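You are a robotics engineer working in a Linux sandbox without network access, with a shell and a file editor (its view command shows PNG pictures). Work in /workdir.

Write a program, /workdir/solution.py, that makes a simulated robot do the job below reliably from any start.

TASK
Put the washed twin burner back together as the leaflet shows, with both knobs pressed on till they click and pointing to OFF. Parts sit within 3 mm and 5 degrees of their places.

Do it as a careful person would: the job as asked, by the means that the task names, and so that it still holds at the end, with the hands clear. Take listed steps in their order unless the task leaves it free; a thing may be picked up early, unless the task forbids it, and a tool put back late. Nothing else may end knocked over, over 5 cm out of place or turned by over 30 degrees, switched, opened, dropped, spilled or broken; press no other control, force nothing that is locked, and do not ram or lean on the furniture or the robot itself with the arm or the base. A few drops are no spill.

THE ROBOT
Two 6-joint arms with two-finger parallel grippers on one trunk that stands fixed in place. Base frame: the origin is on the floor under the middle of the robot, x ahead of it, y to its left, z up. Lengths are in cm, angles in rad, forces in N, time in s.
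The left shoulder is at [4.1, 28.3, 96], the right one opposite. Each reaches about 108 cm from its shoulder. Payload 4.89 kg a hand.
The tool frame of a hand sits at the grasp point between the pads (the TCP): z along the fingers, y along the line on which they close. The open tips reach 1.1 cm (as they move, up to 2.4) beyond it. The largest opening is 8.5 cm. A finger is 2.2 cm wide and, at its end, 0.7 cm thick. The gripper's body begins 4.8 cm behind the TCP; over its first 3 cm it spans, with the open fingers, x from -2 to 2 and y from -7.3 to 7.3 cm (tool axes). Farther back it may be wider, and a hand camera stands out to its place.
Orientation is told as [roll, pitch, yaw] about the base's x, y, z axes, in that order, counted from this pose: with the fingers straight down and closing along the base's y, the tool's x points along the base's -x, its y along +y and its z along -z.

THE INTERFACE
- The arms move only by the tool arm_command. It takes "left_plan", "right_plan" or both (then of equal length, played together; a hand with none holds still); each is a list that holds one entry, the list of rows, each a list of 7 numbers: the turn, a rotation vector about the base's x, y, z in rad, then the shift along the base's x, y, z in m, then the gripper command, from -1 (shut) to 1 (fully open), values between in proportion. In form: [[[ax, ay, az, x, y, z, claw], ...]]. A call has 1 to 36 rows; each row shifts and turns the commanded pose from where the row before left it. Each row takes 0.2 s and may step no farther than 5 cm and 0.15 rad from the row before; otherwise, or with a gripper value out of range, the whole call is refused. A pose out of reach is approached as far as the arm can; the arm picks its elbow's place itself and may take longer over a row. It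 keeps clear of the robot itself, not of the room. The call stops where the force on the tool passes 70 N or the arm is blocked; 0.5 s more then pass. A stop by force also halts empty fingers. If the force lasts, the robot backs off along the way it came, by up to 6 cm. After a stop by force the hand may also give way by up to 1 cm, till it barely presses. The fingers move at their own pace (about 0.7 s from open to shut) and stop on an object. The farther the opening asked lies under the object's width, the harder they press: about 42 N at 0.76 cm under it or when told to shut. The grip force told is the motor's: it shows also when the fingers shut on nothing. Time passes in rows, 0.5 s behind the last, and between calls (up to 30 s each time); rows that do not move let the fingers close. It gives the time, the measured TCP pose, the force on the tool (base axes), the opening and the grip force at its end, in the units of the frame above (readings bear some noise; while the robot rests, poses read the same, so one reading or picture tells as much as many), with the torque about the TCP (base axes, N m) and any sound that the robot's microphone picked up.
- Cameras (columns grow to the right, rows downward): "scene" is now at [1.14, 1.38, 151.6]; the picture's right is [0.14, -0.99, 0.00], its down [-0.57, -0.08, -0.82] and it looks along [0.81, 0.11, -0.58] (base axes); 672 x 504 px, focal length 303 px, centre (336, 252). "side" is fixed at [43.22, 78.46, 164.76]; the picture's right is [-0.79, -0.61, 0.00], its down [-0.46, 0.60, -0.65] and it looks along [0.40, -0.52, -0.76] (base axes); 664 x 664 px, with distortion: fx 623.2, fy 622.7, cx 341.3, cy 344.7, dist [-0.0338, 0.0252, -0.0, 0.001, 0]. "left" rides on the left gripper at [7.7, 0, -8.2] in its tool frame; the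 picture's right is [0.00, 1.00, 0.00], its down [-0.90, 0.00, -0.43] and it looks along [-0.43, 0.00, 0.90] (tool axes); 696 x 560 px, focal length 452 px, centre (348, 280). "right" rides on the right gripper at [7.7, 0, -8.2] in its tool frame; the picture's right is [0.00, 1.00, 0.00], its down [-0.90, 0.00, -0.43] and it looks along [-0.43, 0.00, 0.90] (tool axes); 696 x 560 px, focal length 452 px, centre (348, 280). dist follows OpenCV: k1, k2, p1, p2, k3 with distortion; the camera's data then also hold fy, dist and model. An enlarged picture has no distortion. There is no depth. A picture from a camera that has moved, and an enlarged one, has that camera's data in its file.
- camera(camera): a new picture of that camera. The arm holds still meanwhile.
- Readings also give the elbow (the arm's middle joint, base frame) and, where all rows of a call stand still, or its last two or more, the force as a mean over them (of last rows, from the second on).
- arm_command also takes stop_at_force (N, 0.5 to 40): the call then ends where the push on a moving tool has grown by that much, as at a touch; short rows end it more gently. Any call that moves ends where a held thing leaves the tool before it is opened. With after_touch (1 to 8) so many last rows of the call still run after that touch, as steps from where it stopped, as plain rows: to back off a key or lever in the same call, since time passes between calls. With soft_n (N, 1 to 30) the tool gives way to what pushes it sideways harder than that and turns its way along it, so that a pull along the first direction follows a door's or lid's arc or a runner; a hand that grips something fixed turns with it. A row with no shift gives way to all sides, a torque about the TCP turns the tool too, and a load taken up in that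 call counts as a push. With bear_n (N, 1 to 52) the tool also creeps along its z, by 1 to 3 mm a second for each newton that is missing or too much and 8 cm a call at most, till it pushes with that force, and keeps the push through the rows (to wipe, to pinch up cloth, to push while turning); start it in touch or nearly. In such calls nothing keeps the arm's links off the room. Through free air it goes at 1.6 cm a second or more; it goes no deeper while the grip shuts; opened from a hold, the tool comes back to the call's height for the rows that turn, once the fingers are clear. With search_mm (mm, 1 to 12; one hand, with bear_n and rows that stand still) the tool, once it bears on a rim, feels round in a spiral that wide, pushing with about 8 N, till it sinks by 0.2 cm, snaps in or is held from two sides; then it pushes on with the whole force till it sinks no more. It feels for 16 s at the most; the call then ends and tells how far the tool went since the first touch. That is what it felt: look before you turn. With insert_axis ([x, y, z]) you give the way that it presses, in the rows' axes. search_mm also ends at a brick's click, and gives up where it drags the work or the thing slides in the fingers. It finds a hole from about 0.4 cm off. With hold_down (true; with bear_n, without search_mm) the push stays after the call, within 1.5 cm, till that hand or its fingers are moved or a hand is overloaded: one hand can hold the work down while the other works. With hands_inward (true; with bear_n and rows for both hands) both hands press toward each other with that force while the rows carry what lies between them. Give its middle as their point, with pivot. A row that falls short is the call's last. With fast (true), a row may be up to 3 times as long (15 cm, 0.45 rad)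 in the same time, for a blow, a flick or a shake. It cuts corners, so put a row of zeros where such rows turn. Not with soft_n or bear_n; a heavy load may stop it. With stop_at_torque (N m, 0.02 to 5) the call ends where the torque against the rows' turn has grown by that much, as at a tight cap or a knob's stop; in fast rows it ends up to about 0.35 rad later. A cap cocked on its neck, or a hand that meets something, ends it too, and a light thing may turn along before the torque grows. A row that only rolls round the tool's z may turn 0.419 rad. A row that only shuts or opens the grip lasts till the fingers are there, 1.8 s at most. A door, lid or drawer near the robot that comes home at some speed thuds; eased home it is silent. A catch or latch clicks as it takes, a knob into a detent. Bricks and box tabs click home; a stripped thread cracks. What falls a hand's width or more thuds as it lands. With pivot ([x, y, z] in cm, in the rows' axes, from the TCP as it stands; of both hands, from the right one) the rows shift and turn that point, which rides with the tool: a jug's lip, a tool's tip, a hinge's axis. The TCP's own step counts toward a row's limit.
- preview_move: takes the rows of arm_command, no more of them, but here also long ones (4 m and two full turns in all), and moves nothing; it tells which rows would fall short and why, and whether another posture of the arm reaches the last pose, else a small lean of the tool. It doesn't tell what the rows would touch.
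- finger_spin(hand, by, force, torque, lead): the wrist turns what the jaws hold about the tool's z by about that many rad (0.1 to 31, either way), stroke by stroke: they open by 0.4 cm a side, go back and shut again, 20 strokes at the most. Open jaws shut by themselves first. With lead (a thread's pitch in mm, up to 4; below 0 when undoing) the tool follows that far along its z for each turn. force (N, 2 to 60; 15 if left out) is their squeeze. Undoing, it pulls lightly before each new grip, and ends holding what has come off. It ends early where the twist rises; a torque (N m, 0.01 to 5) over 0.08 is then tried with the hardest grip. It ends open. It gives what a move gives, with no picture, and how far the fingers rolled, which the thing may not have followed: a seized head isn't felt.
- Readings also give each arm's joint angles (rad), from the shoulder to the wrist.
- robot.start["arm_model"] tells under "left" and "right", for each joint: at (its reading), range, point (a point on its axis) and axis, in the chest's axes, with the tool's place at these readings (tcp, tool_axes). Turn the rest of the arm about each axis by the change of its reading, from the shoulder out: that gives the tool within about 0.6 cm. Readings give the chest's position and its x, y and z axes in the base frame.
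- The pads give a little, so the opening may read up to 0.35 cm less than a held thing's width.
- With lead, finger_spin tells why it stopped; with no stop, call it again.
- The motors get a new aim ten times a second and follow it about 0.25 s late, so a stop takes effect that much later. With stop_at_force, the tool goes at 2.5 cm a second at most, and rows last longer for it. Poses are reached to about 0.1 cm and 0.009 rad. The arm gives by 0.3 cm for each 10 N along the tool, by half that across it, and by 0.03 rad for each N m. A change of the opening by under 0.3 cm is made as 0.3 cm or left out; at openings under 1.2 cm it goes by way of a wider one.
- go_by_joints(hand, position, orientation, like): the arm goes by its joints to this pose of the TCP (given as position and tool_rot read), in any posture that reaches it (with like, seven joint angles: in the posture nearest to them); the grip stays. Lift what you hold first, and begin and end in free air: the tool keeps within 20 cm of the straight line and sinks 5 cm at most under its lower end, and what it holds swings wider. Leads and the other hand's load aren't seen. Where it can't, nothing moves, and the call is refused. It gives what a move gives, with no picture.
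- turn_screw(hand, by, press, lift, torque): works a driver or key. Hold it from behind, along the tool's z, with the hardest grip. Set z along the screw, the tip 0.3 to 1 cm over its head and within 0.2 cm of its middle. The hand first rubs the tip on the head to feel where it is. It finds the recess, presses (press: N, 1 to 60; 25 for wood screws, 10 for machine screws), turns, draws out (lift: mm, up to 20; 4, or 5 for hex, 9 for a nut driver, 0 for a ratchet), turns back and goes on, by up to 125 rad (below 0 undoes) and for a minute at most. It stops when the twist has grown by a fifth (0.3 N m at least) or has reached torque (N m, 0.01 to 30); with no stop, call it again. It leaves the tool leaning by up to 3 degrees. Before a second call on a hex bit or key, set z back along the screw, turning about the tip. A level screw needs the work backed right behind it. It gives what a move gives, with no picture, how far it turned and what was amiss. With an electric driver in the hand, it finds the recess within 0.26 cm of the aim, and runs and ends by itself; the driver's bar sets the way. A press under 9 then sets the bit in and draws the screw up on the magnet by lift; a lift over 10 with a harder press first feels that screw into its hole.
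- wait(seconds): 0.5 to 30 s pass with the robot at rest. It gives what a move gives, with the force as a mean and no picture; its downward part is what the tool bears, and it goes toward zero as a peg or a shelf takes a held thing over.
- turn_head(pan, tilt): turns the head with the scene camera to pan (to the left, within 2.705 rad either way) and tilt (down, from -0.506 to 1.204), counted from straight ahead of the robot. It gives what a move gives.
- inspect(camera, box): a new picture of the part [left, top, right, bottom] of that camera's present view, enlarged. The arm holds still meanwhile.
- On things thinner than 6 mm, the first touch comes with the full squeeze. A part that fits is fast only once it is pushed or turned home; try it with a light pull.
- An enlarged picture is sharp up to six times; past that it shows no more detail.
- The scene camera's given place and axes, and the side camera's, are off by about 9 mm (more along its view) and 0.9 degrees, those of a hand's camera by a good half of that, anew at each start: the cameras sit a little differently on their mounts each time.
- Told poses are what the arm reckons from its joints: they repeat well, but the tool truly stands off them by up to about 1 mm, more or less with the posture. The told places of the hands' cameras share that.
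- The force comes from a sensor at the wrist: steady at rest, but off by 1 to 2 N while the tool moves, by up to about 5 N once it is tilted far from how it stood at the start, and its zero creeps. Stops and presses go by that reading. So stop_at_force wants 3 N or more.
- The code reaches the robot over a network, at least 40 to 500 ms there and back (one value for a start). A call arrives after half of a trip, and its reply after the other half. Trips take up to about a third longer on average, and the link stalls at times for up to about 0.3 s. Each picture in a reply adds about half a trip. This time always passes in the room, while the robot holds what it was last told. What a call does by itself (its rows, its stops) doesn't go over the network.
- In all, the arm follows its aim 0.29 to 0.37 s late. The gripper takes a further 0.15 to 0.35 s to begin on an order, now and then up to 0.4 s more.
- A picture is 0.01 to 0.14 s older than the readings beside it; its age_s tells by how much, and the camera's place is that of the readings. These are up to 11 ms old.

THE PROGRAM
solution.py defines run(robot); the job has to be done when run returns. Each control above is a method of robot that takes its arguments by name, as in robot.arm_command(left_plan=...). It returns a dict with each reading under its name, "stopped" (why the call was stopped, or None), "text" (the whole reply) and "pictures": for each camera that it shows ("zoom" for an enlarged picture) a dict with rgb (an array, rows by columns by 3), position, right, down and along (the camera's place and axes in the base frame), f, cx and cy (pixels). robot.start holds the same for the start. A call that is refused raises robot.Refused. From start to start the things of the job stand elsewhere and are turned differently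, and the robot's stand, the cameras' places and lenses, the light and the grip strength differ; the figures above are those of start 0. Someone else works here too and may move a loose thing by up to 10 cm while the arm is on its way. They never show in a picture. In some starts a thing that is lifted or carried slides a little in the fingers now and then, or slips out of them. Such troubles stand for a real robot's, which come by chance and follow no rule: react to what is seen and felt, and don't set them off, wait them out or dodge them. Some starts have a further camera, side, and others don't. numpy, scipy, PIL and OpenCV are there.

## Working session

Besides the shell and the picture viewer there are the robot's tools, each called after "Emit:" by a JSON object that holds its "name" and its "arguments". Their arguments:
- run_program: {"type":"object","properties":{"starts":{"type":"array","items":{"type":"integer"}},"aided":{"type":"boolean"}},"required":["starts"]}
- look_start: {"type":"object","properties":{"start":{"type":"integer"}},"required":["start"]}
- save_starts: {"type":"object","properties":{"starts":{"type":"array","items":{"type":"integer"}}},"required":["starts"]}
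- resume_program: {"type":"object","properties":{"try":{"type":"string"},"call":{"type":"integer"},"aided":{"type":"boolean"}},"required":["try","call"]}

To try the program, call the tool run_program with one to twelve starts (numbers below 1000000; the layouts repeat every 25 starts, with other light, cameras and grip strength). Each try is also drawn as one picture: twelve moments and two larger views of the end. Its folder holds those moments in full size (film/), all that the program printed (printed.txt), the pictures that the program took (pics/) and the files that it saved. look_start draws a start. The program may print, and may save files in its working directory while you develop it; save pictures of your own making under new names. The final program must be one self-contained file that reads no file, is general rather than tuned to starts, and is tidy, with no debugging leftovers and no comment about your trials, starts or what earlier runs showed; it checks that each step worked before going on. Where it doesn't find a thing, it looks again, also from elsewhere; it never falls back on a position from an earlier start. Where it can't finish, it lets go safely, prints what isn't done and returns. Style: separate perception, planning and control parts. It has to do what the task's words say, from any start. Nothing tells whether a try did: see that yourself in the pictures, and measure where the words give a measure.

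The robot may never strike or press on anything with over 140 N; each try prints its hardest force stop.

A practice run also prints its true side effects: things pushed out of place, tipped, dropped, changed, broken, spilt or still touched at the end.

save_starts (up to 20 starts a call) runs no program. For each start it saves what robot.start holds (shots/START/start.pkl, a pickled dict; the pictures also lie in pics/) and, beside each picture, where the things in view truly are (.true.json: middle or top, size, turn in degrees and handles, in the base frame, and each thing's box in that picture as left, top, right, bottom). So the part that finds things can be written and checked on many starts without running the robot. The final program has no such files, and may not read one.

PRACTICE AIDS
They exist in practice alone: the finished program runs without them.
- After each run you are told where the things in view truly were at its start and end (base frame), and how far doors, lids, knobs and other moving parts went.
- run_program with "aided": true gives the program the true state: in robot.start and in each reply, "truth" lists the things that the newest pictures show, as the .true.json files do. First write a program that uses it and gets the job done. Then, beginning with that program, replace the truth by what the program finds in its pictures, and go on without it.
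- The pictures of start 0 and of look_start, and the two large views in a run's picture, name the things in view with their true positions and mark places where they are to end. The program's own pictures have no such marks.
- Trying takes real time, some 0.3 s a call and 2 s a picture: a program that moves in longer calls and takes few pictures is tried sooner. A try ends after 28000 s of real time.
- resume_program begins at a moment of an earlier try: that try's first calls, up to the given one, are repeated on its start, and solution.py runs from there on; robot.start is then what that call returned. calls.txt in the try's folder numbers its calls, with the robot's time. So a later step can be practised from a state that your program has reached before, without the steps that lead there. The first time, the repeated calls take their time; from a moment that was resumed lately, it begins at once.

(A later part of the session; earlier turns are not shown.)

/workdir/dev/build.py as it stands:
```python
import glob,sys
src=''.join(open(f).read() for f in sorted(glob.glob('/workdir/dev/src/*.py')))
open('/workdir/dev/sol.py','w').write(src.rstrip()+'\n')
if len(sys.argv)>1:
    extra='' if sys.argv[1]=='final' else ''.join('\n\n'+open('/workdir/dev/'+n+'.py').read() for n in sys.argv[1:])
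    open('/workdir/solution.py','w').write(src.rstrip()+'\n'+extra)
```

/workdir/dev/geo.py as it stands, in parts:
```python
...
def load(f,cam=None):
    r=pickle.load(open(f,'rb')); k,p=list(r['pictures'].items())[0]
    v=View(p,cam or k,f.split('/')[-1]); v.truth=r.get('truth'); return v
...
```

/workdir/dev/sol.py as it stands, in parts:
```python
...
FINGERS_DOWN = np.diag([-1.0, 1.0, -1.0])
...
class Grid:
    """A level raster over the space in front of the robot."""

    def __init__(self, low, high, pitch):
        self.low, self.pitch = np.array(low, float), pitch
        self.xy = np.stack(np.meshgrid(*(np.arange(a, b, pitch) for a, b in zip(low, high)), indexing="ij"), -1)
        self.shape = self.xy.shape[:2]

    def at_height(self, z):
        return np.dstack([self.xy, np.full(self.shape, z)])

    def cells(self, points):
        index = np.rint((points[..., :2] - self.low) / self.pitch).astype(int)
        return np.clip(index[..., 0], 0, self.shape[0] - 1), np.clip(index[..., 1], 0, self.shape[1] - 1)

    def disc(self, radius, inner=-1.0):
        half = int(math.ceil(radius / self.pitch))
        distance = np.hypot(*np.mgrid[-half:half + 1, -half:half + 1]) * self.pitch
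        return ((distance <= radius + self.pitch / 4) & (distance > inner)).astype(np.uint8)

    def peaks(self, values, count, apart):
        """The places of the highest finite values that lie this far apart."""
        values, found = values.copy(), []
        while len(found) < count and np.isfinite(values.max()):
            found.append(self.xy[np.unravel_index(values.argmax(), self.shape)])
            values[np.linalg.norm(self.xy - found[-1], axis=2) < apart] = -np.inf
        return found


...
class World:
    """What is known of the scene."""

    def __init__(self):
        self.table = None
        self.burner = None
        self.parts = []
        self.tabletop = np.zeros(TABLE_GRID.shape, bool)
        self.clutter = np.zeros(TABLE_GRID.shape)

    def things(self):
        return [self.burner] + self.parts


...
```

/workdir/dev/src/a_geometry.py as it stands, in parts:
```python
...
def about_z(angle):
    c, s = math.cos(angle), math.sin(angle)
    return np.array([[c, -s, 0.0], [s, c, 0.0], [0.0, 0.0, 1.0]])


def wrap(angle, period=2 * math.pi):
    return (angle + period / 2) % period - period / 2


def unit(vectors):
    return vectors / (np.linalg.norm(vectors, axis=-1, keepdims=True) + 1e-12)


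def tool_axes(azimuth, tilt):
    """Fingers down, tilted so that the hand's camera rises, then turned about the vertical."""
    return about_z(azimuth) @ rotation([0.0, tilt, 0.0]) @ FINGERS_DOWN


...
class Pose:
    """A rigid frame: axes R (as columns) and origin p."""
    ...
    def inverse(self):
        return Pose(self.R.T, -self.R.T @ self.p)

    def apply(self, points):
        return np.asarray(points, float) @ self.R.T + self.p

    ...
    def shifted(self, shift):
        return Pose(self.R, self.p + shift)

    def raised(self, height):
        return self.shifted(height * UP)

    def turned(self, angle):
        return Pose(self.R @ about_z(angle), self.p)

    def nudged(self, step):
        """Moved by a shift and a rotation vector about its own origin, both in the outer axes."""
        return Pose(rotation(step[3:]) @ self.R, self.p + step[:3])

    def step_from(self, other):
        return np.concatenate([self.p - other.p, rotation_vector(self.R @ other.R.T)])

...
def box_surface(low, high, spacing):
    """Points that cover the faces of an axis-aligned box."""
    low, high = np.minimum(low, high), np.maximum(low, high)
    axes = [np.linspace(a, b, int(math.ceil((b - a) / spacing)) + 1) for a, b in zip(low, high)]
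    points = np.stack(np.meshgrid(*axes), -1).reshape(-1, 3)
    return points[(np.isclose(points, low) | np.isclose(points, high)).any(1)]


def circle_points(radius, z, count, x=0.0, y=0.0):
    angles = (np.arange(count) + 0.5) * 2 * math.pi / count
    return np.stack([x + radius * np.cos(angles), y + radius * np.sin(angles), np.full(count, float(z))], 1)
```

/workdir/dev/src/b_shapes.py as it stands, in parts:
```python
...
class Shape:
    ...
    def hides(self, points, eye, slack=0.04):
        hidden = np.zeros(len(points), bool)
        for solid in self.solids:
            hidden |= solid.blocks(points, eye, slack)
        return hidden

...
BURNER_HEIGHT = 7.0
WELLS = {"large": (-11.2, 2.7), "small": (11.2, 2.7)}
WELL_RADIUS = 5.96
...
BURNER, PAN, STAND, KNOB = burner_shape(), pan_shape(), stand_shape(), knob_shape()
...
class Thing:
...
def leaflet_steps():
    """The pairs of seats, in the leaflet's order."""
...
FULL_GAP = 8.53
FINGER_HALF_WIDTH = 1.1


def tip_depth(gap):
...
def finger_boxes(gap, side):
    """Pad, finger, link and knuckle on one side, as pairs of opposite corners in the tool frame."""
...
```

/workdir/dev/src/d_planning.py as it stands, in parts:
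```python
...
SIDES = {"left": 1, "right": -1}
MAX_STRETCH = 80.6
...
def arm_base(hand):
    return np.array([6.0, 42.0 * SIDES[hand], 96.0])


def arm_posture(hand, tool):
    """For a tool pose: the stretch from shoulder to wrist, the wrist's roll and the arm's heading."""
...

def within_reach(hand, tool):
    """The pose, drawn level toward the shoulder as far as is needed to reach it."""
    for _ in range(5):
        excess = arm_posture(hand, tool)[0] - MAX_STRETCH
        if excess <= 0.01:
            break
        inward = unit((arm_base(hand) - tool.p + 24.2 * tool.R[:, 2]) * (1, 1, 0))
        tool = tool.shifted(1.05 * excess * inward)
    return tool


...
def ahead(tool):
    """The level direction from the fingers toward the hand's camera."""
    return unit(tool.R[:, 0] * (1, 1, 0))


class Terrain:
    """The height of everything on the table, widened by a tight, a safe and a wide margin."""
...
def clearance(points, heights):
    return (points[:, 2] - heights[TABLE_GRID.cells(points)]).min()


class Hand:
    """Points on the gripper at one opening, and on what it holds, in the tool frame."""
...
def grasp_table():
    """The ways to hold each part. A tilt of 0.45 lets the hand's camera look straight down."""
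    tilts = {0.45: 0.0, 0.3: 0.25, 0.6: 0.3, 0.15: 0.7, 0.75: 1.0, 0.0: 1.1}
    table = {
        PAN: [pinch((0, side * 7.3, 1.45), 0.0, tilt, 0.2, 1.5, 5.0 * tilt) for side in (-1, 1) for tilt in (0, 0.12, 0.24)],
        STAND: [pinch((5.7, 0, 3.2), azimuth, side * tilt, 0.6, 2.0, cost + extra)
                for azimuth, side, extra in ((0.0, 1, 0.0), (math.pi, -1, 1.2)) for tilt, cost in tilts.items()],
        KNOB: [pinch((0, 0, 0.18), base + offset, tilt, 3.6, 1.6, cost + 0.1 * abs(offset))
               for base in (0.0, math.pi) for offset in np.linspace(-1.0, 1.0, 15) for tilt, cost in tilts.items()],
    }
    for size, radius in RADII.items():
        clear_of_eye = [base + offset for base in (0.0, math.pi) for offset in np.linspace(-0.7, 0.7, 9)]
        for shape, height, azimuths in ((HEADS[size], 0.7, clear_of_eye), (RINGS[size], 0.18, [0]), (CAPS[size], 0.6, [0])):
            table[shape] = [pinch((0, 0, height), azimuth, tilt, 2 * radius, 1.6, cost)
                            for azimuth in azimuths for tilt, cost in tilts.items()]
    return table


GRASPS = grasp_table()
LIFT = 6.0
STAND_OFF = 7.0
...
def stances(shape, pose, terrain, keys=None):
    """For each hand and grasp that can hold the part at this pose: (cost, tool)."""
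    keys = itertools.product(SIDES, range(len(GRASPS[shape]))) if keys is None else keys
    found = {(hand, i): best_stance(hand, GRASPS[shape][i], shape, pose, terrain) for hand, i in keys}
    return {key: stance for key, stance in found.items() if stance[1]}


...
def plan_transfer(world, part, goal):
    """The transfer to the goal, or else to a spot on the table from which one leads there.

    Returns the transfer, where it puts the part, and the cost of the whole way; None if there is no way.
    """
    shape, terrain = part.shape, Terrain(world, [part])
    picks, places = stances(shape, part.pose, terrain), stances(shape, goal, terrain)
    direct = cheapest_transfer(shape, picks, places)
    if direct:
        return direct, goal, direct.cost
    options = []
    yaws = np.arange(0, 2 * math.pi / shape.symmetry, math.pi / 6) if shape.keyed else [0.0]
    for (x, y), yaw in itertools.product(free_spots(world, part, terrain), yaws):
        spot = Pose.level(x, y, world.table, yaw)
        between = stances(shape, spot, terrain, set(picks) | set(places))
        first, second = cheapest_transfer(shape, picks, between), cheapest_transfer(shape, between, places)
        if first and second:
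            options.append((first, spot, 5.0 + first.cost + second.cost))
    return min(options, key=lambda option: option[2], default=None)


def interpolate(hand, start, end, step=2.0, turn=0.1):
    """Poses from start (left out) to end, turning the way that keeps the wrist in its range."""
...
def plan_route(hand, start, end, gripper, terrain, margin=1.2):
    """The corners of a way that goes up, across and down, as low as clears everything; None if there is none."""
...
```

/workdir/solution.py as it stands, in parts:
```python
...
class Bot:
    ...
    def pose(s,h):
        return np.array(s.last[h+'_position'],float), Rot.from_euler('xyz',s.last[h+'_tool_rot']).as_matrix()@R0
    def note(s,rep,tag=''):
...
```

View /workdir/view/a.png

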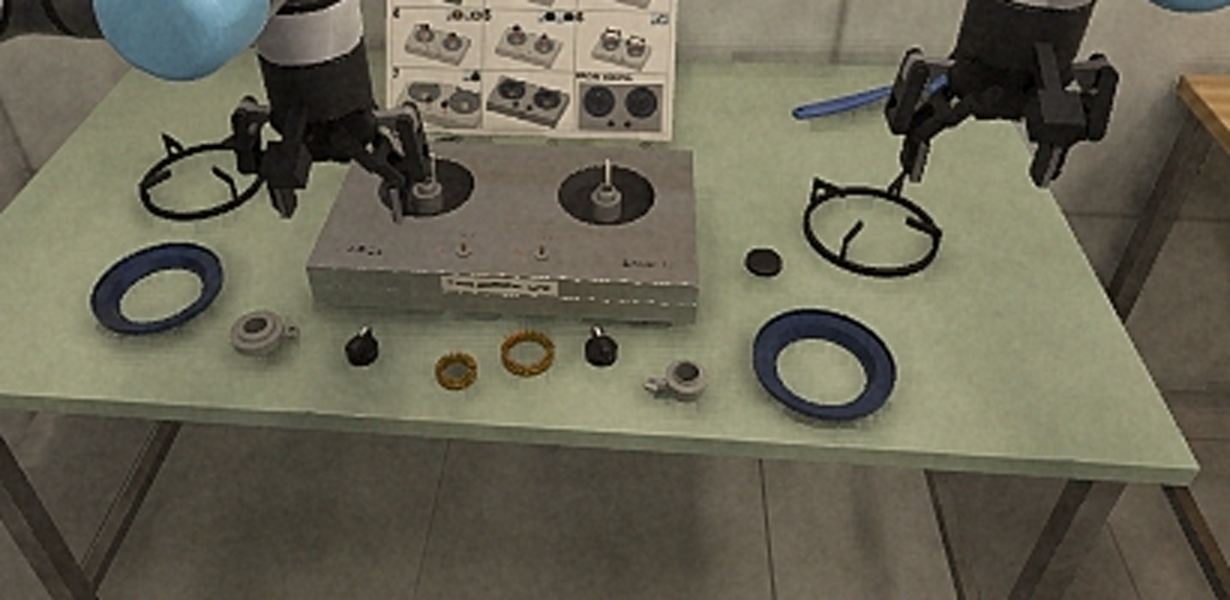

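```bash
cd /workdir/dev; python3 - <<'EOF'
def sub(f,a,b):
    s=open(f).read(); assert s.count(a)==1,(f,a,s.count(a)); open(f,'w').write(s.replace(a,b))
f='src/d_planning.py'
sub(f,"tilts = {0.45: 0.0, 0.3: 0.25, 0.6: 0.3, 0.15: 0.7, 0.75: 1.0, 0.0: 1.1}",
"tilts = {tilt: abs(tilt - 0.45) + 5.0 * (tilt - 0.45) ** 2 for tilt in (0, 0.15, 0.3, 0.38, 0.45, 0.52, 0.6, 0.68, 0.76)}")
sub(f,'''        between = stances(shape, spot, terrain, set(picks) | set(places))
''','''        between = stances(shape, spot, terrain, keys)
''')
sub(f,'''    options = []
    yaws''','''    options = []
    keys = {key for found in (picks, places)
            for key in sorted(found, key=lambda k: found[k][0] + GRASPS[shape][k[1]].cost)[:40]}
    yaws''')
s=open(f).read()
s+='''
def seated_tool(goal, load, planned):
    """The tool pose, as near the planned one as the part's symmetry allows, that puts the held part at the goal."""
    turn = (goal.inverse() @ planned @ load.pose).yaw
    if load.shape.keyed:
        turn -= wrap(turn, 2 * math.pi / load.shape.symmetry)
    return goal.turned(turn) @ load.pose.inverse()


def viewpoint(hand, target, distance, roll, tilt):
    """A tool pose from which the hand's camera sees the target, with about this roll of the wrist."""
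    offset = target - arm_base(hand)
    azimuth = math.atan2(offset[1], offset[0]) + 0.17 * SIDES[hand] + roll
    for _ in range(3):
        axes = tool_axes(azimuth, tilt)
        tool = within_reach(hand, Pose(axes, target - axes @ (CAMERA_PLACE + distance * CAMERA_AXIS)))
        azimuth += wrap(roll - arm_posture(hand, tool)[1])
    return tool

'''
open(f,'w').write(s)
sub('src/b_shapes.py','FINGER_HALF_WIDTH = 1.1\n','FINGER_HALF_WIDTH = 1.1\nCAMERA_PLACE, CAMERA_AXIS = np.array([7.7, 0.0, -8.2]), np.array([-0.43, 0.0, 0.903])\n')
EOF
cat > src/c_perception.py <<'EOF'

# ======================================================================================================
# Perception: pictures, model fitting, camera calibration and the search for things
# ======================================================================================================


class Grid:
    """A level raster over the space in front of the robot."""

    def __init__(self, low, high, pitch):
        self.low, self.pitch = np.array(low, float), pitch
        self.xy = np.stack(np.meshgrid(*(np.arange(a, b, pitch) for a, b in zip(low, high)), indexing="ij"), -1)
        self.shape = self.xy.shape[:2]

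    def at_height(self, z):
        return np.dstack([self.xy, np.full(self.shape, z)])

    def cells(self, points):
        index = np.rint((points[..., :2] - self.low) / self.pitch).astype(int)
        return np.clip(index[..., 0], 0, self.shape[0] - 1), np.clip(index[..., 1], 0, self.shape[1] - 1)

    def disc(self, radius, inner=-1.0):
        half = int(math.ceil(radius / self.pitch))
        distance = np.hypot(*np.mgrid[-half:half + 1, -half:half + 1]) * self.pitch
        return ((distance <= radius + self.pitch / 4) & (distance > inner)).astype(np.uint8)

    def peaks(self, values, count, apart):
        """The places of the highest finite values that lie this far apart."""
        values, found = values.copy(), []
        while len(found) < count and np.isfinite(values.max()):
            found.append(self.xy[np.unravel_index(values.argmax(), self.shape)])
            values[np.linalg.norm(self.xy - found[-1], axis=2) < apart] = -np.inf
        return found


TABLE_GRID = Grid((35, -85), (140, 100), 0.25)
USUAL_TABLE_HEIGHT = 75.0


class World:
    """What is known of the scene."""

    def __init__(self):
        self.table = USUAL_TABLE_HEIGHT
        self.burner = None
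        self.parts = []
        self.tabletop = np.zeros(TABLE_GRID.shape, bool)
        self.clutter = np.zeros(TABLE_GRID.shape)

    def things(self):
        return [self.burner] + self.parts


def told_pose(picture):
    u, _, vt = np.linalg.svd(np.stack([picture["right"], picture["down"], picture["along"]], 1))
    return Pose(u @ vt, picture["position"])


class Camera:
    """A hand's camera: its told mount in the tool frame and the correction that calibration finds for it."""

    def __init__(self, picture, tool):
        self.mount = tool.inverse() @ told_pose(picture)
        self.correction = Pose()


class View:
    """One picture of a hand's camera."""

    def __init__(self, picture, camera, gap):
        self.camera, self.told, self.gap = camera, told_pose(picture), gap
        self.tool = self.told @ camera.mount.inverse()
        self.focal, self.centre = picture["f"], np.array([picture["cx"], picture["cy"]]) - 0.5
        self.image = cv2.GaussianBlur(np.asarray(picture["rgb"], np.float32), (0, 0), 0.7)
        self.free = self._free_pixels()
        gx, gy = (cv2.Sobel(self.image, cv2.CV_32F, *order, scale=0.125) for order in ((1, 0), (0, 1)))
        energy = (gx * gx + gy * gy).sum(2)
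        self.noise = max(0.8, math.sqrt(np.median(energy[self.free])))
        directions = np.dstack([(gx * gx - gy * gy).sum(2), 2 * (gx * gy).sum(2)])
        self._edge_fields = {0: directions * (self.free / (energy + (4 * self.noise) ** 2))[..., None]}

    @property
    def pose(self):
        return self.told @ self.camera.correction

    def project(self, points):
        local = self.pose.local(points)
        return local[..., :2] / np.maximum(local[..., 2:], 1.0) * self.focal + self.centre

    def scale_at(self, point):
        """Pixels per cm."""
        return self.focal / max(5.0, self.pose.local(point)[2])

    def _free_pixels(self):
        """Where the picture shows neither the fingers nor its own border."""
        taken = np.ones(self.image.shape[:2], np.uint8)
        taken[1:-1, 1:-1] = 0
        for side in (-1, 1):
            boxes = [self.project(self.tool.apply(box_surface(*box, 99))) for box in finger_boxes(self.gap, side)]
            for group in (boxes[:2], boxes[2:]):
                cv2.fillConvexPoly(taken, cv2.convexHull(np.rint(np.vstack(group)).astype(np.int32)), 1)
        return cv2.dilate(taken, np.ones((9, 9), np.uint8)) == 0

    def sample(self, layer, pixels):
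        """The layer's values at these pixels; beyond the picture, those of its border."""
        index = np.rint(pixels).astype(int)
        return layer[np.clip(index[..., 1], 0, layer.shape[0] - 1), np.clip(index[..., 0], 0, layer.shape[1] - 1)]

    def edge_field(self, blur):
        """Edge directions as doubled-angle vectors of about unit length, spread over this many pixels."""
        level = max(0, round(2 * math.log2(max(blur, 1.0))))
        if level not in self._edge_fields:
            sigma = 2 ** (level / 2)
            self._edge_fields[level] = cv2.GaussianBlur(self._edge_fields[0], (0, 0), sigma) * math.hypot(1, sigma / 1.5)
        return self._edge_fields[level]

    def outline(self, shape, pose, hiders=(), rims_only=False):
        """The shape's edge points that show here (in its own frame), their pixels and their normals."""
        eye = self.pose.p
        points, tangents = shape.outline(pose.local(eye), rims_only)
        placed = pose.apply(points)
        pixels = self.project(placed)
        shown = self.sample(self.free, pixels)
        for other in hiders:
            if shown.any() and np.linalg.norm(other.pose.p - pose.p) < other.shape.radius + shape.radius + 15:
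                shown &= ~other.shape.hides(other.pose.local(placed), other.pose.local(eye), -0.03)
        along = unit(self.project(pose.apply(points + 0.01 * tangents)) - pixels)
        return points[shown], pixels[shown], (along[:, ::-1] * (-1, 1))[shown]

    def edges_across(self, pixels, normals, reach):
        """Along each normal, the offset and the strength (in units of noise) of the likeliest edge."""
        steps = np.arange(-reach - 1.5, reach + 1.51, 0.5)
        lines = pixels[:, None] + steps[:, None] * normals[:, None]
        profile = sum(cv2.remap(self.image, (lines + k * normals[:, None, ::-1] * (-1, 1)).astype(np.float32), None,
                                cv2.INTER_CUBIC) for k in (-1, 0, 1)) / 3
        slope = np.linalg.norm(profile[:, 2:] - profile[:, :-2], axis=2) / self.noise
        before, at, after = slope[:, :-2], slope[:, 1:-1], slope[:, 2:]
        peak = (at >= after) & (at > before) & self.sample(self.free, lines[:, 2:-2])
        merit = peak * np.sqrt(at) * np.exp(-0.5 * (steps[2:-2] / (0.6 * reach)) ** 2)
        best = (np.arange(len(pixels)), merit.argmax(1))
        a, b, c = before[best], at[best], after[best]
        return steps[2:-2][best[1]] + 0.25 * (a - c) / np.minimum(a - 2 * b + c, -1e-6), b * (merit[best] > 0)


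class Match:
    """The edges of a picture that lie near a shape's outline."""

    def __init__(self, view, shape, pose, reach, hiders=(), rims_only=False):
        self.view = view
        self.points, pixels, self.normals = view.outline(shape, pose, hiders, rims_only)
        reach = max(2.0, reach * view.scale_at(pose.p))
        offsets, strength = view.edges_across(pixels, self.normals, reach) if len(pixels) else (np.zeros(0), np.zeros(0))
        self.found = pixels + offsets[:, None] * self.normals
        self.weights = np.clip((strength - 2.0) / 8.0, 0, 1)
        self.softness = max(0.6, reach / 4)
        self.hits = int(((np.abs(offsets) < 1.0 + 0.02 * view.scale_at(pose.p)) & (strength > 2.5)).sum())

    def equations(self, pose):
        """Weighted residuals, and their derivatives by the shape's pose and by the camera's correction."""
        camera = self.view.pose
        placed = pose.apply(self.points)
        local = camera.local(placed)
        errors = ((self.view.project(placed) - self.found) * self.normals).sum(1)
        slant = (self.normals * local[:, :2]).sum(1) / local[:, 2]
        pull = np.column_stack([self.normals, -slant]) * (self.view.focal / local[:, 2:])
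        outer = pull @ camera.R.T
        by_pose = np.hstack([outer, np.cross(placed - pose.p, outer)])
        by_camera = -np.hstack([pull, np.cross(local, pull)])
        root = np.sqrt(self.weights / (1 + (errors / self.softness) ** 2)) / 2.0
        return errors * root, by_pose * root[:, None], by_camera * root[:, None]


@dataclass
class Fit:
    """A fitted pose, the share of the outline that lies on edges, and the number of outline points in view."""
    pose: Pose
    support: float
    seen: int


def leeway(shift, turn, axes=np.eye(3)):
    """The weight of a pose's prior, from the spreads expected along and about these axes."""
    frame = np.kron(np.eye(2), axes)
    return frame @ np.diag(np.concatenate([shift, turn]) ** -2.0) @ frame.T


def upright(height=0.05, yaw=0.2):
    return leeway((1.0, 1.0, height), (0.001, 0.001, yaw))


def fit(shape, guess, views, prior, hiders=(), reaches=(0.3, 0.15, 0.07), rims_only=False, anchor=None, camera=None):
    """Moves the shape until its outline lies on the pictures' edges; given a camera, corrects that as well."""
    pose, anchor = guess, anchor or guess
    camera_prior = leeway((0.4, 0.4, 0.6), (0.012, 0.012, 0.012)) if camera else np.eye(6)
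    for reach in reaches:
        matches = [Match(view, shape, pose, reach, hiders, rims_only) for view in views]
        for _ in range(4):
            errors, by_pose, by_camera = (np.concatenate(c) for c in zip(*(m.equations(pose) for m in matches)))
            slopes = np.hstack([by_pose, by_camera * (camera is not None)])
            weight = np.block([[prior, np.zeros((6, 6))], [np.zeros((6, 6)), camera_prior]])
            drift = np.concatenate([pose.step_from(anchor), (camera.correction if camera else Pose()).step_from(Pose())])
            step = -np.linalg.solve(slopes.T @ slopes + weight, slopes.T @ errors + weight @ drift)
            pose = pose.nudged(step[:6])
            if camera:
                camera.correction = camera.correction @ Pose().nudged(step[6:])
    matches = [Match(view, shape, pose, 0.07, hiders, rims_only) for view in views]
    seen = sum(len(m.points) for m in matches)
    return Fit(pose, sum(m.hits for m in matches) / max(seen, 1), seen)


def edge_scores(shape, pose, shifts, views, blur, hiders=(), rims_only=False):
    """How well the outline lies on edges of its own direction at each shift of the pose, from 0 to about 1."""
    total, count = np.zeros(len(shifts)), 0
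    for view in views:
        points, _, normals = view.outline(shape, pose, hiders, rims_only)
        doubled = np.column_stack([normals[:, 0] ** 2 - normals[:, 1] ** 2, 2 * normals[:, 0] * normals[:, 1]])
        field = view.edge_field(blur * view.scale_at(pose.p))
        total += (view.sample(field, view.project(pose.apply(points) + shifts[:, None])) * doubled).sum((1, 2))
        count += len(points)
    return total / max(count, 20)


def level_shifts(extent, step):
    steps = np.arange(-round(extent / step), round(extent / step) + 1) * step
    shifts = np.array([(x, y, 0.0) for x in steps for y in steps])
    return shifts[np.linalg.norm(shifts, axis=1) <= extent + step / 2]


def locate(shape, guess, views, extent, hiders=(), any_yaw=False, prior=None):
    """Finds a part that stands upright within this distance of the guess."""
    prior = upright() if prior is None else prior
    shifts = level_shifts(extent, 0.12)
    pose = guess.shifted(shifts[edge_scores(shape, guess, shifts, views, 0.08, hiders, rims_only=True).argmax()])
    if shape.symmetry:
        period = 2 * math.pi / shape.symmetry
        span, near = period / 2 if any_yaw or not shape.keyed else 0.3, level_shifts(0.25, 0.08)
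        angles = np.linspace(-span, span, 2 * int(math.ceil(span * shape.radius / 0.12)) + 1)
        scores = np.array([edge_scores(shape, pose.turned(a), near, views, 0.05, hiders) for a in angles])
        turn, shift = np.unravel_index(scores.argmax(), scores.shape)
        pose = pose.turned(angles[turn]).shifted(near[shift])
    return fit(shape, pose, views, prior, hiders, reaches=(0.2, 0.1, 0.07))


def find_burner(views, table):
    """Looks for two wells the right distance apart and fits the burner to the best such pair."""
    grid, spacing = Grid((55, -50), (125, 65), 0.6), math.dist(*WELLS.values())
    candidates = []
    for top in table + BURNER_HEIGHT + np.array([-3.0, 0.0, 3.0]):
        rim = circle_points(WELL_RADIUS, top, 36)
        scores = np.zeros(grid.shape)
        for view in views:
            pixels = view.project(grid.at_height(0.0)[:, :, None] + rim)
            along = unit(np.roll(pixels, 1, 2) - np.roll(pixels, -1, 2))
            field = view.sample(view.edge_field(3.0), pixels)
            scores += (field[..., 0] * (along[..., 1] ** 2 - along[..., 0] ** 2) - 2 * field[..., 1] * along.prod(-1)).mean(2)
        for a, b in itertools.permutations(grid.peaks(scores, 8, 4.0), 2):
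            if abs(math.dist(a, b) - spacing) < 2.5:
                pose = Pose.level(*(a + b) / 2, top, math.atan2(b[1] - a[1], b[0] - a[0]))
                pose = pose.shifted(pose.R @ (0.0, -WELLS["large"][1], 0.0))
                candidates.append((edge_scores(BURNER, pose, np.zeros((1, 3)), views, 0.5)[0], pose))
    fits = [fit(BURNER, pose, views, upright(3.0), reaches=(2.0, 1.2, 0.6, 0.4))
            for _, pose in sorted(candidates, key=lambda c: -c[0])[:4]]
    return max(fits, key=lambda f: f.support, default=None)


def calibrate(camera, views, burner):
    """Corrects the camera's mount until all its views agree on the burner."""
    return fit(BURNER, burner, views, upright(3.0), reaches=(1.5, 1.0, 0.6, 0.3, 0.15, 0.08), camera=camera)


def measure_load(load, view):
    """The held part's pose in the tool frame; it may have slid along the pads or turned between them."""
    tool = view.tool
    prior = leeway((0.4, 0.15, 0.3), (0.02, 0.08, 0.04), tool.R)
    found = fit(load.shape, tool @ load.pose, [view], prior, reaches=(0.3, 0.2, 0.1, 0.06))
    return Fit(tool.inverse() @ found.pose, found.support, found.seen)

EOF
cat > src/e_control.py <<'EOF'

# ======================================================================================================
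# Control
# ======================================================================================================


class Mishap(Exception):
    """A step did not go as planned; the scene has to be looked at again."""


class Arm:
    """Motion, grip and camera of one arm."""

    def __init__(self, robot, hand):
        self.robot, self.hand, self.reading = robot, hand, robot.start
        self.claw, self.load, self.parked = 1.0, None, False
        self.camera = Camera(robot.start["pictures"][hand], self.tool)

    @property
    def tool(self):
        axes = Rotation.from_euler("xyz", self.reading[f"{self.hand}_tool_rot"]).as_matrix() @ FINGERS_DOWN
        return Pose(axes, self.reading[f"{self.hand}_position"])

    @property
    def gap(self):
        return self.reading[f"{self.hand}_finger_gap"]

    def follow(self, poses, **guard):
        """Goes through the poses, one a row. Returns why the arm stopped early, or None."""
        self.parked = False
        steps = [b.step_from(a) for a, b in zip([self.tool] + poses, poses)]
        rows = [[*map(float, step[3:]), *map(float, step[:3] / 100), self.claw] for step in steps]
        for first in range(0, len(rows), 36):
            self.reading = self.robot.arm_command(**{f"{self.hand}_plan": [rows[first:first + 36]]}, **guard)
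            if self.reading["stopped"]:
                return self.reading["stopped"]
        return None

    def go(self, *corners):
        """Goes straight from corner to corner through free air, pausing at each."""
        poses, step = [self.tool], 2.5 if self.load else 4.0
        for corner in corners:
            if np.abs(corner.step_from(poses[-1]) * (1, 1, 1, 10, 10, 10)).max() > 0.01 or corner is corners[-1]:
                leg = interpolate(self.hand, poses[-1], corner, step, 0.13)
                poses += [within_reach(self.hand, tool, slack=0.6) for tool in leg[:-1]] + [corner, corner]
        stopped = self.follow(poses[1:])
        if stopped or np.linalg.norm(self.tool.p - corners[-1].p) > 0.6:
            raise Mishap(f"the {self.hand} arm did not get through ({stopped})")

    def settle(self, tool):
        """Goes to the pose and takes out what is left of the error."""
        self.go(tool)
        if np.linalg.norm(self.tool.p - tool.p) > 0.06:
            self.go(tool)

    def feel_down(self, depth, force=5.0):
        """Sinks by this depth, slowly at the end, unless it meets something. Returns the depth left over."""
        start = self.tool
        brisk = max(0.0, depth - 2.6)
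        depths = list(np.linspace(0, brisk, int(math.ceil(brisk / 0.5)) + 1)[1:])
        depths += list(np.linspace(brisk, depth, int(math.ceil((depth - brisk) / 0.2)) + 1)[1:])
        self.follow([start.raised(-d) for d in depths], stop_at_force=force)
        return self.tool.p[2] - (start.p[2] - depth)

    def set_gap(self, gap):
        self.claw = float(np.clip(2 * gap / FULL_GAP - 1, -1.0, 1.0))
        self.follow([self.tool] * 4)

    def look(self):
        return View(self.robot.camera(camera=self.hand)["pictures"][self.hand], self.camera, self.gap)

    def park(self):
        if not self.parked:
            rest = Pose(FINGERS_DOWN, (52.0, 50.0 * SIDES[self.hand], 110.0))
            self.go(within_reach(self.hand, self.tool.raised(max(0.0, 103.0 - self.tool.p[2]))), rest)
            self.parked = True


class Assembly:
    """The job: survey the table, then bring the parts to their seats in the leaflet's order."""

    def __init__(self, robot):
        self.robot = robot
        self.arms = {hand: Arm(robot, hand) for hand in SIDES}
        self.world = World()
        self.steps = leaflet_steps()
        self.burner_seen_by = {}

    def use(self, hand):
        """The arm, with the other one out of its way."""
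        for other in self.arms.values():
            if other.hand != hand:
                other.park()
        return self.arms[hand]

    def look_from(self, arm, target, distance, roll, tilt):
        arm.go(viewpoint(arm.hand, np.array(target, float), distance, roll, tilt))
        return arm.look()

    def survey(self):
        world, views = self.world, []
        for hand, side in SIDES.items():
            arm = self.use(hand)
            own = [self.look_from(arm, (85.0, 8.0 + 8.0 * side, world.table), 50.0, 0.0, 0.1)]
            if world.burner is None:
                world.burner = Thing(BURNER, find_burner(own, world.table).pose)
                world.table = world.burner.pose.p[2] - BURNER_HEIGHT
            centre = world.burner.pose.p
            for shift, distance, roll, tilt in (((-8, 4, 0), 36, -1.4, 0.3), ((0, 0, 0), 38, -2.7, 0.5), ((-3, 8, 0), 21, -2.5, 0.6),
                                                ((-8, 4, 0), 30, 1.2, 0.2), ((2, 8, 0), 32, 2.7, 0.45)):
                own.append(self.look_from(arm, centre + np.multiply(shift, (1, side, 1)), distance, roll * side, tilt))
            found = calibrate(arm.camera, own, world.burner.pose)
            self.burner_seen_by[hand] = found.pose
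            for shift, distance, roll, tilt in (((8, 42, -7), 44, 2.6, 0.45), ((-18, 40, -7), 42, 0.0, 0.4)):
                own.append(self.look_from(arm, centre + np.multiply(shift, (1, side, 1)), distance, roll * side, tilt))
            views += own
        world.burner.pose = self.burner_seen_by["left"]
        world.table = np.mean([pose.p[2] for pose in self.burner_seen_by.values()]) - BURNER_HEIGHT
        self.find_parts(views)

    def height_bias(self, hand):
        """How much higher this arm takes things to be than the two arms do on average."""
        return self.burner_seen_by[hand].p[2] - BURNER_HEIGHT - self.world.table

    def others(self, *things):
        return [thing for thing in self.world.things() if thing not in things]

    def travel(self, arm, end, part=None):
        terrain = Terrain(self.world, [part] if arm.load else [])
        gripper = Hand(arm.gap if arm.load else FULL_GAP * (arm.claw + 1) / 2, arm.load)
        end = within_reach(arm.hand, end.raised(max(0.0, 0.8 - clearance(end.apply(gripper.everything), terrain.safe))))
        route = plan_route(arm.hand, arm.tool, end, gripper, terrain)
        if route is None:
            raise Mishap("there is no clear way")
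        arm.go(*route)

    def pick(self, arm, part, transfer):
        grasp, bias = transfer.grasp, self.height_bias(arm.hand)
        arm.claw = 2 * grasp.opening / FULL_GAP - 1
        self.travel(arm, transfer.pick.raised(LIFT))
        found = locate(part.shape, part.pose.raised(bias), [arm.look()], 1.5, self.others(part))
        if found.support < 0.4:
            raise Mishap(f"the {part.shape.name} is not where it was")
        turn = wrap(found.pose.yaw - part.pose.yaw) if part.shape.keyed else 0.0
        tool = Pose(about_z(turn), found.pose.p) @ transfer.pick.shifted(-part.pose.p)
        part.pose = found.pose.raised(-bias)
        arm.go(tool.raised(LIFT - 0.5))
        if arm.feel_down(arm.tool.p[2] - tool.p[2]) > 0.3:
            raise Mishap(f"the fingers met something over the {part.shape.name}")
        found = locate(part.shape, found.pose, [arm.look()], 0.6, self.others(part))
        arm.set_gap(0.0)
        if abs(arm.gap - grasp.width) > 0.45:
            raise Mishap(f"the {part.shape.name} is not between the fingers")
        arm.load = Thing(part.shape, arm.tool.inverse() @ found.pose)

    def check_load(self, arm, view):
        found = measure_load(arm.load, view)
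        if found.support < 0.3:
            raise Mishap(f"the {arm.load.shape.name} is not in the hand as it should be")
        arm.load.pose = found.pose

    def sight_seat(self, arm, part, seat, view):
        """Where the seat is, measured in the same picture as the held part."""
        held, bias = Thing(part.shape, view.tool @ arm.load.pose), self.height_bias(arm.hand)
        guide = seat.guide.part if seat.guide else self.world.burner
        guess = guide.pose.raised(bias) if seat.guide else self.burner_seen_by[arm.hand]
        found = fit(guide.shape, guess, [view], leeway((0.3, 0.3, 0.03), (0.001, 0.001, 0.1 if seat.guide else 0.002)),
                    self.others(part, guide) + [held])
        if found.support < 0.3:
            raise Mishap(f"the {guide.shape.name} is not where it was")
        if not seat.guide:
            return found.pose @ seat.place
        goal = self.burner_seen_by[arm.hand] @ seat.place
        return goal.shifted((found.pose.p - goal.p) * (1, 1, 0))

    def place(self, arm, part, transfer, goal, seat):
        hover = transfer.place.raised(LIFT)
        self.travel(arm, hover.shifted(-STAND_OFF * ahead(hover)) if seat else hover, part)
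        view = arm.look()
        self.check_load(arm, view)
        goal = self.sight_seat(arm, part, seat, view) if seat else goal.raised(self.height_bias(arm.hand))
        tool = seated_tool(goal, arm.load, transfer.place)
        arm.go(within_reach(arm.hand, tool.raised(LIFT)), tool.raised(2.6))
        self.check_load(arm, arm.look())
        tool = seated_tool(goal, arm.load, transfer.place)
        arm.settle(tool.raised(2.6))
        left = arm.feel_down(arm.tool.p[2] - tool.p[2])
        if part.shape is KNOB and seat:
            left = self.press_knob(arm, left)
        if left > 0.35:
            raise Mishap(f"the {part.shape.name} does not go down")
        part.pose = (arm.tool @ arm.load.pose)
        part.pose = Pose.level(*part.pose.p[:2], goal.p[2], part.pose.yaw)
        arm.set_gap(transfer.grasp.opening)
        arm.load = None
        arm.go(arm.tool.raised(1.5), within_reach(arm.hand, arm.tool.raised(LIFT)))
        found = fit(part.shape, part.pose, [arm.look()], leeway((0.5, 0.5, 0.3), (0.05, 0.05, 0.1)), self.others(part))
        part.pose = Pose.level(*found.pose.p[:2], goal.p[2] - self.height_bias(arm.hand), found.pose.yaw)
        return found, goal

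    def press_knob(self, arm, left):
        return arm.feel_down(left + 1.2, force=30.0) - 1.2

    def bring(self, part, seat):
        while seat.part is None:
            goal = self.world.burner.pose @ seat.place
            transfer, place, _ = plan_transfer(self.world, part, goal)
            arm = self.use(transfer.hand)
            self.pick(arm, part, transfer)
            self.place(arm, part, transfer, place, seat if place is goal else None)
            if place is goal:
                seat.part = part

    def pair_off(self, seats):
        """The loose parts for these seats, in the pairing that is easiest to carry out."""
        shapes = [seat.shape for seat in seats]
        loose = [part for part in self.world.parts if part.shape in shapes and all(seat.part is not part for seat in seats)]
        pairings = [p for p in itertools.permutations(loose, len(seats)) if [part.shape for part in p] == shapes]

        def effort(pairing):
            plans = [plan_transfer(self.world, part, self.world.burner.pose @ seat.place) for part, seat in zip(pairing, seats)]
            way = sum(np.linalg.norm(part.pose.p - self.world.burner.pose.apply(seat.place.p)) for part, seat in zip(pairing, seats))
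            return sum(plan[2] if plan else 100.0 for plan in plans) + 0.03 * way
        return pairings[0] if len(pairings) == 1 else min(pairings, key=effort)

    def run(self):
        self.survey()
        for seats in self.steps:
            for part, seat in zip(self.pair_off(seats), seats):
                self.bring(part, seat)
        for arm in self.arms.values():
            arm.park()


def run(robot):
    Assembly(robot).run()
EOF
python3 - <<'EOF'
def sub(f,a,b):
    s=open(f).read(); assert s.count(a)==1,(f,a,s.count(a)); open(f,'w').write(s.replace(a,b))
f='/workdir/dev/src/d_planning.py'
sub(f,"def within_reach(hand, tool):","def within_reach(hand, tool, slack=0.0):")
sub(f,"excess = arm_posture(hand, tool)[0] - MAX_STRETCH\n        if","excess = arm_posture(hand, tool)[0] - MAX_STRETCH - slack\n        if")
EOF
cat > harness.py <<'EOF'
# ---- development harness
import pickle, time, traceback, sys, os
LOG=[]
def log(*a):
    s=' '.join(str(np.round(x,3)) if isinstance(x,(float,np.ndarray,np.floating)) else str(x) for x in a); LOG.append(s)
class Recorder:
    def __init__(s,robot):
        s._r=robot; s.start=robot.start; s.Refused=robot.Refused; s.calls=[]; s.truth={}; s.note(robot.start)
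    def note(s,rep):
        s.seen=rep.get('truth',getattr(s,'seen',None))
        for t in rep.get('truth') or []: s.truth[(t['name'],tuple(t['centre']))]=t
    def __getattr__(s,name):
        def call(**kw):
            rep=getattr(s._r,name)(**kw); s.note(rep)
            r=dict(rep); r['pictures']={k:{a:b for a,b in p.items() if a!='rgb'} for k,p in rep.get('pictures',{}).items()}
            s.calls.append((name,kw,r))
            snd=[l for l in rep.get('text','').split('\n') if 'sound' in l.lower() or 'heard' in l.lower()]
            if name=='arm_command' and (rep['stopped'] or snd or 'stop_at_force' in kw):
                h='left' if 'left_plan' in kw else 'right'
                log(f'   #{len(s.calls)}',h,rep[h+'_position'],'F',rep[h+'_force'],'gap',rep[h+'_finger_gap'],str(rep['stopped'])[:150],snd)
            return rep
        return call
REC=None
def near_truth(shape,p):
    c=[t for t in map(truth_thing,REC.seen or []) if t and t.shape is shape]
    return min(c,key=lambda t:np.linalg.norm(t.pose.p-p),default=None)
def vs_truth(shape,pose):
    t=near_truth(shape,pose.p)
    if t is None: return ''
    return f"err {np.round(pose.p-t.pose.p,2)}"+(f" yaw {math.degrees(wrap(pose.yaw-t.pose.yaw,2*math.pi/shape.symmetry)):.1f}" if shape.keyed else '')+f" tilt {t.tilt}"
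def wrap_fn(name,after):
    g=globals(); f=g[name]
    def w(*a,**k):
        r=f(*a,**k); after(r,*a,**k); return r
    g[name]=w
def wrap_m(cls,name,before=None,after=None):
    f=getattr(cls,name)
    def w(*a,**k):
        c=before(*a,**k) if before else None
        r=f(*a,**k)
        if after: after(r,c,*a,**k)
        return r
    setattr(cls,name,w)
N=lambda:f'#{len(REC.calls)}'
wrap_fn('calibrate',lambda r,cam,*a:log(N(),'calib',cam.correction.step_from(Pose()),'sup',round(r.support,2),vs_truth(BURNER,r.pose)))
wrap_fn('find_burner',lambda r,*a:log(N(),'burner',r and (r.pose.p.round(1),round(r.pose.yaw,3),round(r.support,2))))
wrap_fn('locate',lambda r,s,g,*a,**k:log('  ',N(),'locate',s.name,'d',r.pose.p-g.p,'sup',round(r.support,2),r.seen,vs_truth(s,r.pose)))
wrap_fn('measure_load',lambda r,l,v:log('  ',N(),'load d',r.pose.step_from(l.pose),'sup',round(r.support,2),r.seen,'gap',v.gap,vs_truth(l.shape,v.tool@r.pose)))
wrap_m(Assembly,'pick',before=lambda s,arm,part,tr:log(N(),'PICK',part.shape.name,arm.hand,'tilt',round(math.asin(tr.pick.R[2,0]),2),'D,q',np.round(arm_posture(arm.hand,tr.pick)[:2],2),np.round(arm_posture(arm.hand,tr.place)[:2],2),'cost',round(tr.cost,1)))
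wrap_m(Assembly,'sight_seat',after=lambda r,c,s,arm,part,seat,v:log('  ',N(),'seat d',r.p-(s.burner_seen_by[arm.hand]@seat.place).p))
wrap_m(Assembly,'place',after=lambda r,c,s,arm,part,*a:log('  ',N(),'placed',r[0].pose.p-r[1].p,'lean',round(math.degrees(r[0].pose.lean),1),'sup',round(r[0].support,2),vs_truth(part.shape,r[0].pose)))
_run=run
def run(robot):
    global REC
    REC=Recorder(robot); t0=time.time()
    try: _run(REC)
    except Exception: log(traceback.format_exc()[-900:])
    finally:
        st=dict(robot.start); st['pictures']={k:{a:b for a,b in p.items() if a!='rgb'} for k,p in st['pictures'].items()}
        pickle.dump((st,REC.calls),open('rec.pkl','wb'))
        log('calls',len(REC.calls),'real',round(time.time()-t0),'cpu',round(time.process_time()))
        open('log.txt','w').write('\n'.join(LOG)+'\n'); print('\n'.join(LOG[-4:])[-700:])
EOF
cat > aid.py <<'EOF'
def _find_parts(self,views):
    w=self.world; w.parts=[t for t in map(truth_thing,REC.truth.values()) if t and t.shape is not BURNER]
    for p in w.parts: p.pose=p.pose.raised(w.table-74)
    xy=TABLE_GRID.xy; w.tabletop=(xy[...,0]>60)&(xy[...,0]<110)&(xy[...,1]>-40)&(xy[...,1]<65)
    b=w.burner.pose.p
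    w.clutter=np.where((xy[...,0]>114)&(np.abs(xy[...,1]-b[1])<22),np.minimum(28,4+3*(xy[...,0]-114)),0)
    log('parts',len(w.parts))
Assembly.find_parts=_find_parts
EOF
python3 build.py truthlib harness aid; cd ..; python3 -c "
import solution as s, numpy as np
for h in s.SIDES:
  side=s.SIDES[h]; c=np.array([88,8,81.])
  for shift, d, roll, tilt in (((-8, 4, 0), 36, -1.4, 0.3), ((0, 0, 0), 38, -2.7, 0.5), ((-3, 8, 0), 21, -2.5, 0.6),((-8, 4, 0), 30, 1.2, 0.2), ((2, 8, 0), 32, 2.7, 0.45),((8, 42, -7), 44, 2.6, 0.45), ((-18, 40, -7), 42, 0.0, 0.4)):
    t=s.viewpoint(h,c+np.multiply(shift,(1,side,1)),d,roll*side,tilt); print(h,t.p.round(1),np.round(s.arm_posture(h,t),2))
"
```

```text
left [ 80.   12.2 106.5] [78.52 -1.4  -0.3 ]
left [ 83.1   7.2 108.1] [71.19 -2.7  -0.33]
left [80.5 13.9 90.6] [61.28 -2.5  -0.31]
left [ 79.3  10.8 100.5] [75.17  1.2  -0.18]
left [ 87.   17.9 102.3] [68.39  2.7  -0.07]
left [ 92.5  50.9 107.3] [72.94  2.6   0.33]
left [ 71.9  48.6 105.4] [74.21 -0.    0.3 ]
right [ 76.    0.8 106.5] [80.6   1.4   0.47]
right [ 83.1   8.  108.1] [77.9   2.7   0.49]
right [80.2  1.3 90.6] [67.5   2.5   0.48]
right [ 77.8   4.2 100.5] [80.6  -1.2   0.36]
right [ 87.4  -2.4 102.3] [74.16 -2.7   0.25]
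right [ 92.7 -35.5 107.3] [72.94 -2.6  -0.15]
right [ 72.  -32.1 105.4] [ 7.466e+01  0.000e+00 -5.000e-02]
```

Emit:
{"name": "run_program", "arguments": {"starts": [0], "aided": true}}

```text
start 0: the program ran to its end; ended at 150 s after 70 calls; force stops 0; side effects: none; picture: runs/007_start0/film.png
truly, at the start (base frame, cm): twin burner middle [87.9, 7.9, 78.7], turned -86.0 degrees; drip pan middle [68.5, 48.8, 75.0], turned 47.0 degrees; large burner head middle [68.0, 29.9, 75.4], turned 4.0 degrees; large flame ring middle [65.8, 6.1, 74.6], turned 19.0 degrees; large burner cap middle [87.7, 39.1, 74.7], turned -99.0 degrees; round pan stand middle [105.3, 45.6, 76.4], turned 105.0 degrees; drip pan middle [68.1, -29.8, 75.0], turned -124.0 degrees; small burner head middle [67.6, -8.9, 75.4], turned 92.0 degrees; small flame ring middle [67.2, 14.5, 74.6], turned 20.0 degrees; small burner cap middle [85.8, -25.5, 74.7], turned -37.0 degrees; round pan stand middle [99.4, -30.8, 76.4], turned 178.0 degrees; burner knob middle [67.8, 22.0, 75.4], turned -105.0 degrees; burner knob middle [69.1, -2.2, 75.4], turned -70.0 degrees
truly, at the end (base frame, cm): twin burner middle [87.9, 7.9, 78.7], turned -86.0 degrees; drip pan middle [89.8, 19.3, 80.8], turned 38.0 degrees; large burner head middle [68.7, 38.2, 75.4], turned 11.0 degrees; large flame ring middle [65.8, 6.1, 74.6], turned 19.0 degrees; large burner cap middle [87.7, 39.1, 74.7], turned -99.0 degrees; round pan stand middle [105.3, 45.6, 76.4], turned 105.0 degrees; drip pan middle [91.2, -3.0, 80.8], turned -177.0 degrees; small burner head middle [67.6, -8.9, 75.4], turned 92.0 degrees; small flame ring middle [67.2, 14.5, 74.6], turned 20.0 degrees; small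 burner cap middle [85.8, -25.5, 74.7], turned -37.0 degrees; round pan stand middle [99.4, -30.8, 76.4], turned 178.0 degrees; burner knob middle [67.8, 22.0, 75.4], turned -105.0 degrees; burner knob middle [69.1, -2.2, 75.4], turned -70.0 degrees
 218 err [-0.   -7.03 -0.  ] yaw -20.0 tilt 0
Traceback (most recent call last):
  File "solution.py", line 1213, in run
    try: _run(REC)
         ~~~~^^^^^
  File "solution.py", line 1133, in run
    Assembly(robot).run()
    ~~~~~~~~~~~~~~~~~~~^^
  File "solution.py", line 1127, in run
    self.bring(part, seat)
    ~~~~~~~~~~^^^^^^^^^^^^
  File "solution.py", line 1106, in bring
    self.pick(arm, part, transfer)
    ~~~~~~~~~^^^^^^^^^^^^^^^^^^^^^
  File "solution.py", line 1197, in w
    r=f(*a,**k)
  File "solution.py", line 1040, in pick
    raise Mishap(f"the {part.shape.name} is not where it was")
<run_path>.Mishap: the large burner head is not where it was

calls 70 real 146 cpu 4
```

```bash
cd /workdir; cat runs/007_start0/log.txt | head -40; ls runs/007_start0/pics | grep png | tr '\n' ' '; python3 - <<'EOF'
import pickle
st,calls=pickle.load(open('/workdir/runs/007_start0/rec.pkl','rb'))
for i,(n,kw,r) in enumerate(calls):
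    if n=='arm_command' and r['stopped']: print(i+1,r['text'][:1500]); break
EOF
```

```text
#3 burner (array([87.9,  7.9, 80.5]), -1.502, 0.92)
#13 calib [ 0.01  -0.117 -0.359 -0.005  0.    -0.   ] sup 0.95 err [-0.04 -0.02 -0.  ] yaw -0.1 tilt 0
#30 calib [ 0.001  0.09   0.534 -0.006  0.007 -0.014] sup 0.98 err [-0.06 -0.06 -0.09] yaw -0.1 tilt 0
parts 12
#35 PICK drip pan left tilt 0.0 D,q [4.953e+01 3.000e-02] [72.86  0.36] cost 0.0
   #37 locate drip pan d [ 0.088 -0.083 -0.001] sup 0.95 304 err [ 0.09 -0.08 -0.  ] tilt 0
   #39 left [65.25, 55.18, 77.92] F [-0.5, 0.1, 1.4] gap 1.67 None []
   #40 locate drip pan d [-0.011 -0.016  0.   ] sup 0.84 161 err [ 0.08 -0.1  -0.  ] tilt 0
   #43 load d [ 0.058  0.048 -0.047 -0.001  0.001 -0.   ] sup 0.77 163 gap 0.44 err [ 0.04 -0.11  0.06] tilt 0
   #43 seat d [-0.016 -0.05   0.003]
   #45 load d [-0.02   0.013  0.003 -0.002 -0.005 -0.   ] sup 0.74 164 gap 0.44 err [ 0.04 -0.11  0.1 ] tilt 0
   #47 left [87.49, 26.1, 83.81] F [-0.5, -0.2, -0.9] gap 0.44 None []
   #50 placed [ 0.038  0.048 -0.054] lean 0.2 sup 0.92 err [ 0.01 -0.07  0.05] tilt 0
#51 PICK drip pan right tilt 0.0 D,q [ 5.004e+01 -2.000e-02] [76.4  -1.33] cost 0.2
   #53 locate drip pan d [0.005 0.062 0.045] sup 0.98 299 err [ 0.    0.06 -0.05] tilt 0
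   #55 right [66.97, -36.94, 77.9] F [-0.3, 0.3, 1.2] gap 1.63 None []
   #56 locate drip pan d [-0.003  0.014  0.005] sup 0.82 144 err [ 0.    0.08 -0.04] tilt 0
   #59 load d [-0.184 -0.089  0.23   0.024  0.001 -0.   ] sup 0.8 147 gap 0.31 err [-0.02 -0.02  0.19] tilt 2
   #59 seat d [ 0.023  0.03  -0.001]
   #61 load d [-0.015 -0.021  0.019  0.008 -0.004 -0.   ] sup 0.81 151 gap 0.31 err [ 0.06 -0.08  0.01] tilt 1
   #64 right [84.82, -6.46, 83.86] F [0.0, -0.2, -0.6] gap 0.31 None []
   #67 placed [-0.108  0.103 -0.034] lean 0.2 sup 1.0 err [ 0.02 -0.01 -0.02] tilt 0
#68 PICK large burner head left tilt 0.15 D,q [49.46  2.11] [79.35  0.67] cost 1.9
   #70 locate large burner head d [ 0.794  1.178 -0.   ] sup 0.07 218 err [-0.   -7.03 -0.  ] yaw -20.0 tilt 0
Traceback (most recent call last):
  File "solution.py", line 1213, in run
    try: _run(REC)
         ~~~~^^^^^
  File "solution.py", line 1133, in run
    Assembly(robot).run()
    ~~~~~~~~~~~~~~~~~~~^^
  File "solution.py", line 1127, in run
    self.bring(part, seat)
    ~~~~~~~~~~^^^^^^^^^^^^
  File "solution.py", line 1106, in bring
    self.pick(arm, part, transfer)
    ~~~~~~~~~^^^^^^^^^^^^^^^^^^^^^
  File "solution.py", line 1197, in w
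    r=f(*a,**k)
  File "solution.py", line 1040, in pick
000_left.png 000_right.png 000_scene.png 000_side.png 003_left.png 006_left.png 008_left.png 011_left.png 014_left.png 016_left.png 019_left.png 022_left.png 026_right.png 028_right.png 031_right.png 033_right.png 036_right.png 038_right.png 041_right.png 044_right.png 048_left.png 052_left.png 056_left.png 058_left.png 064_left.png 068_right.png 072_right.png 076_right.png 078_right.png 085_right.png 089_left.png 
```

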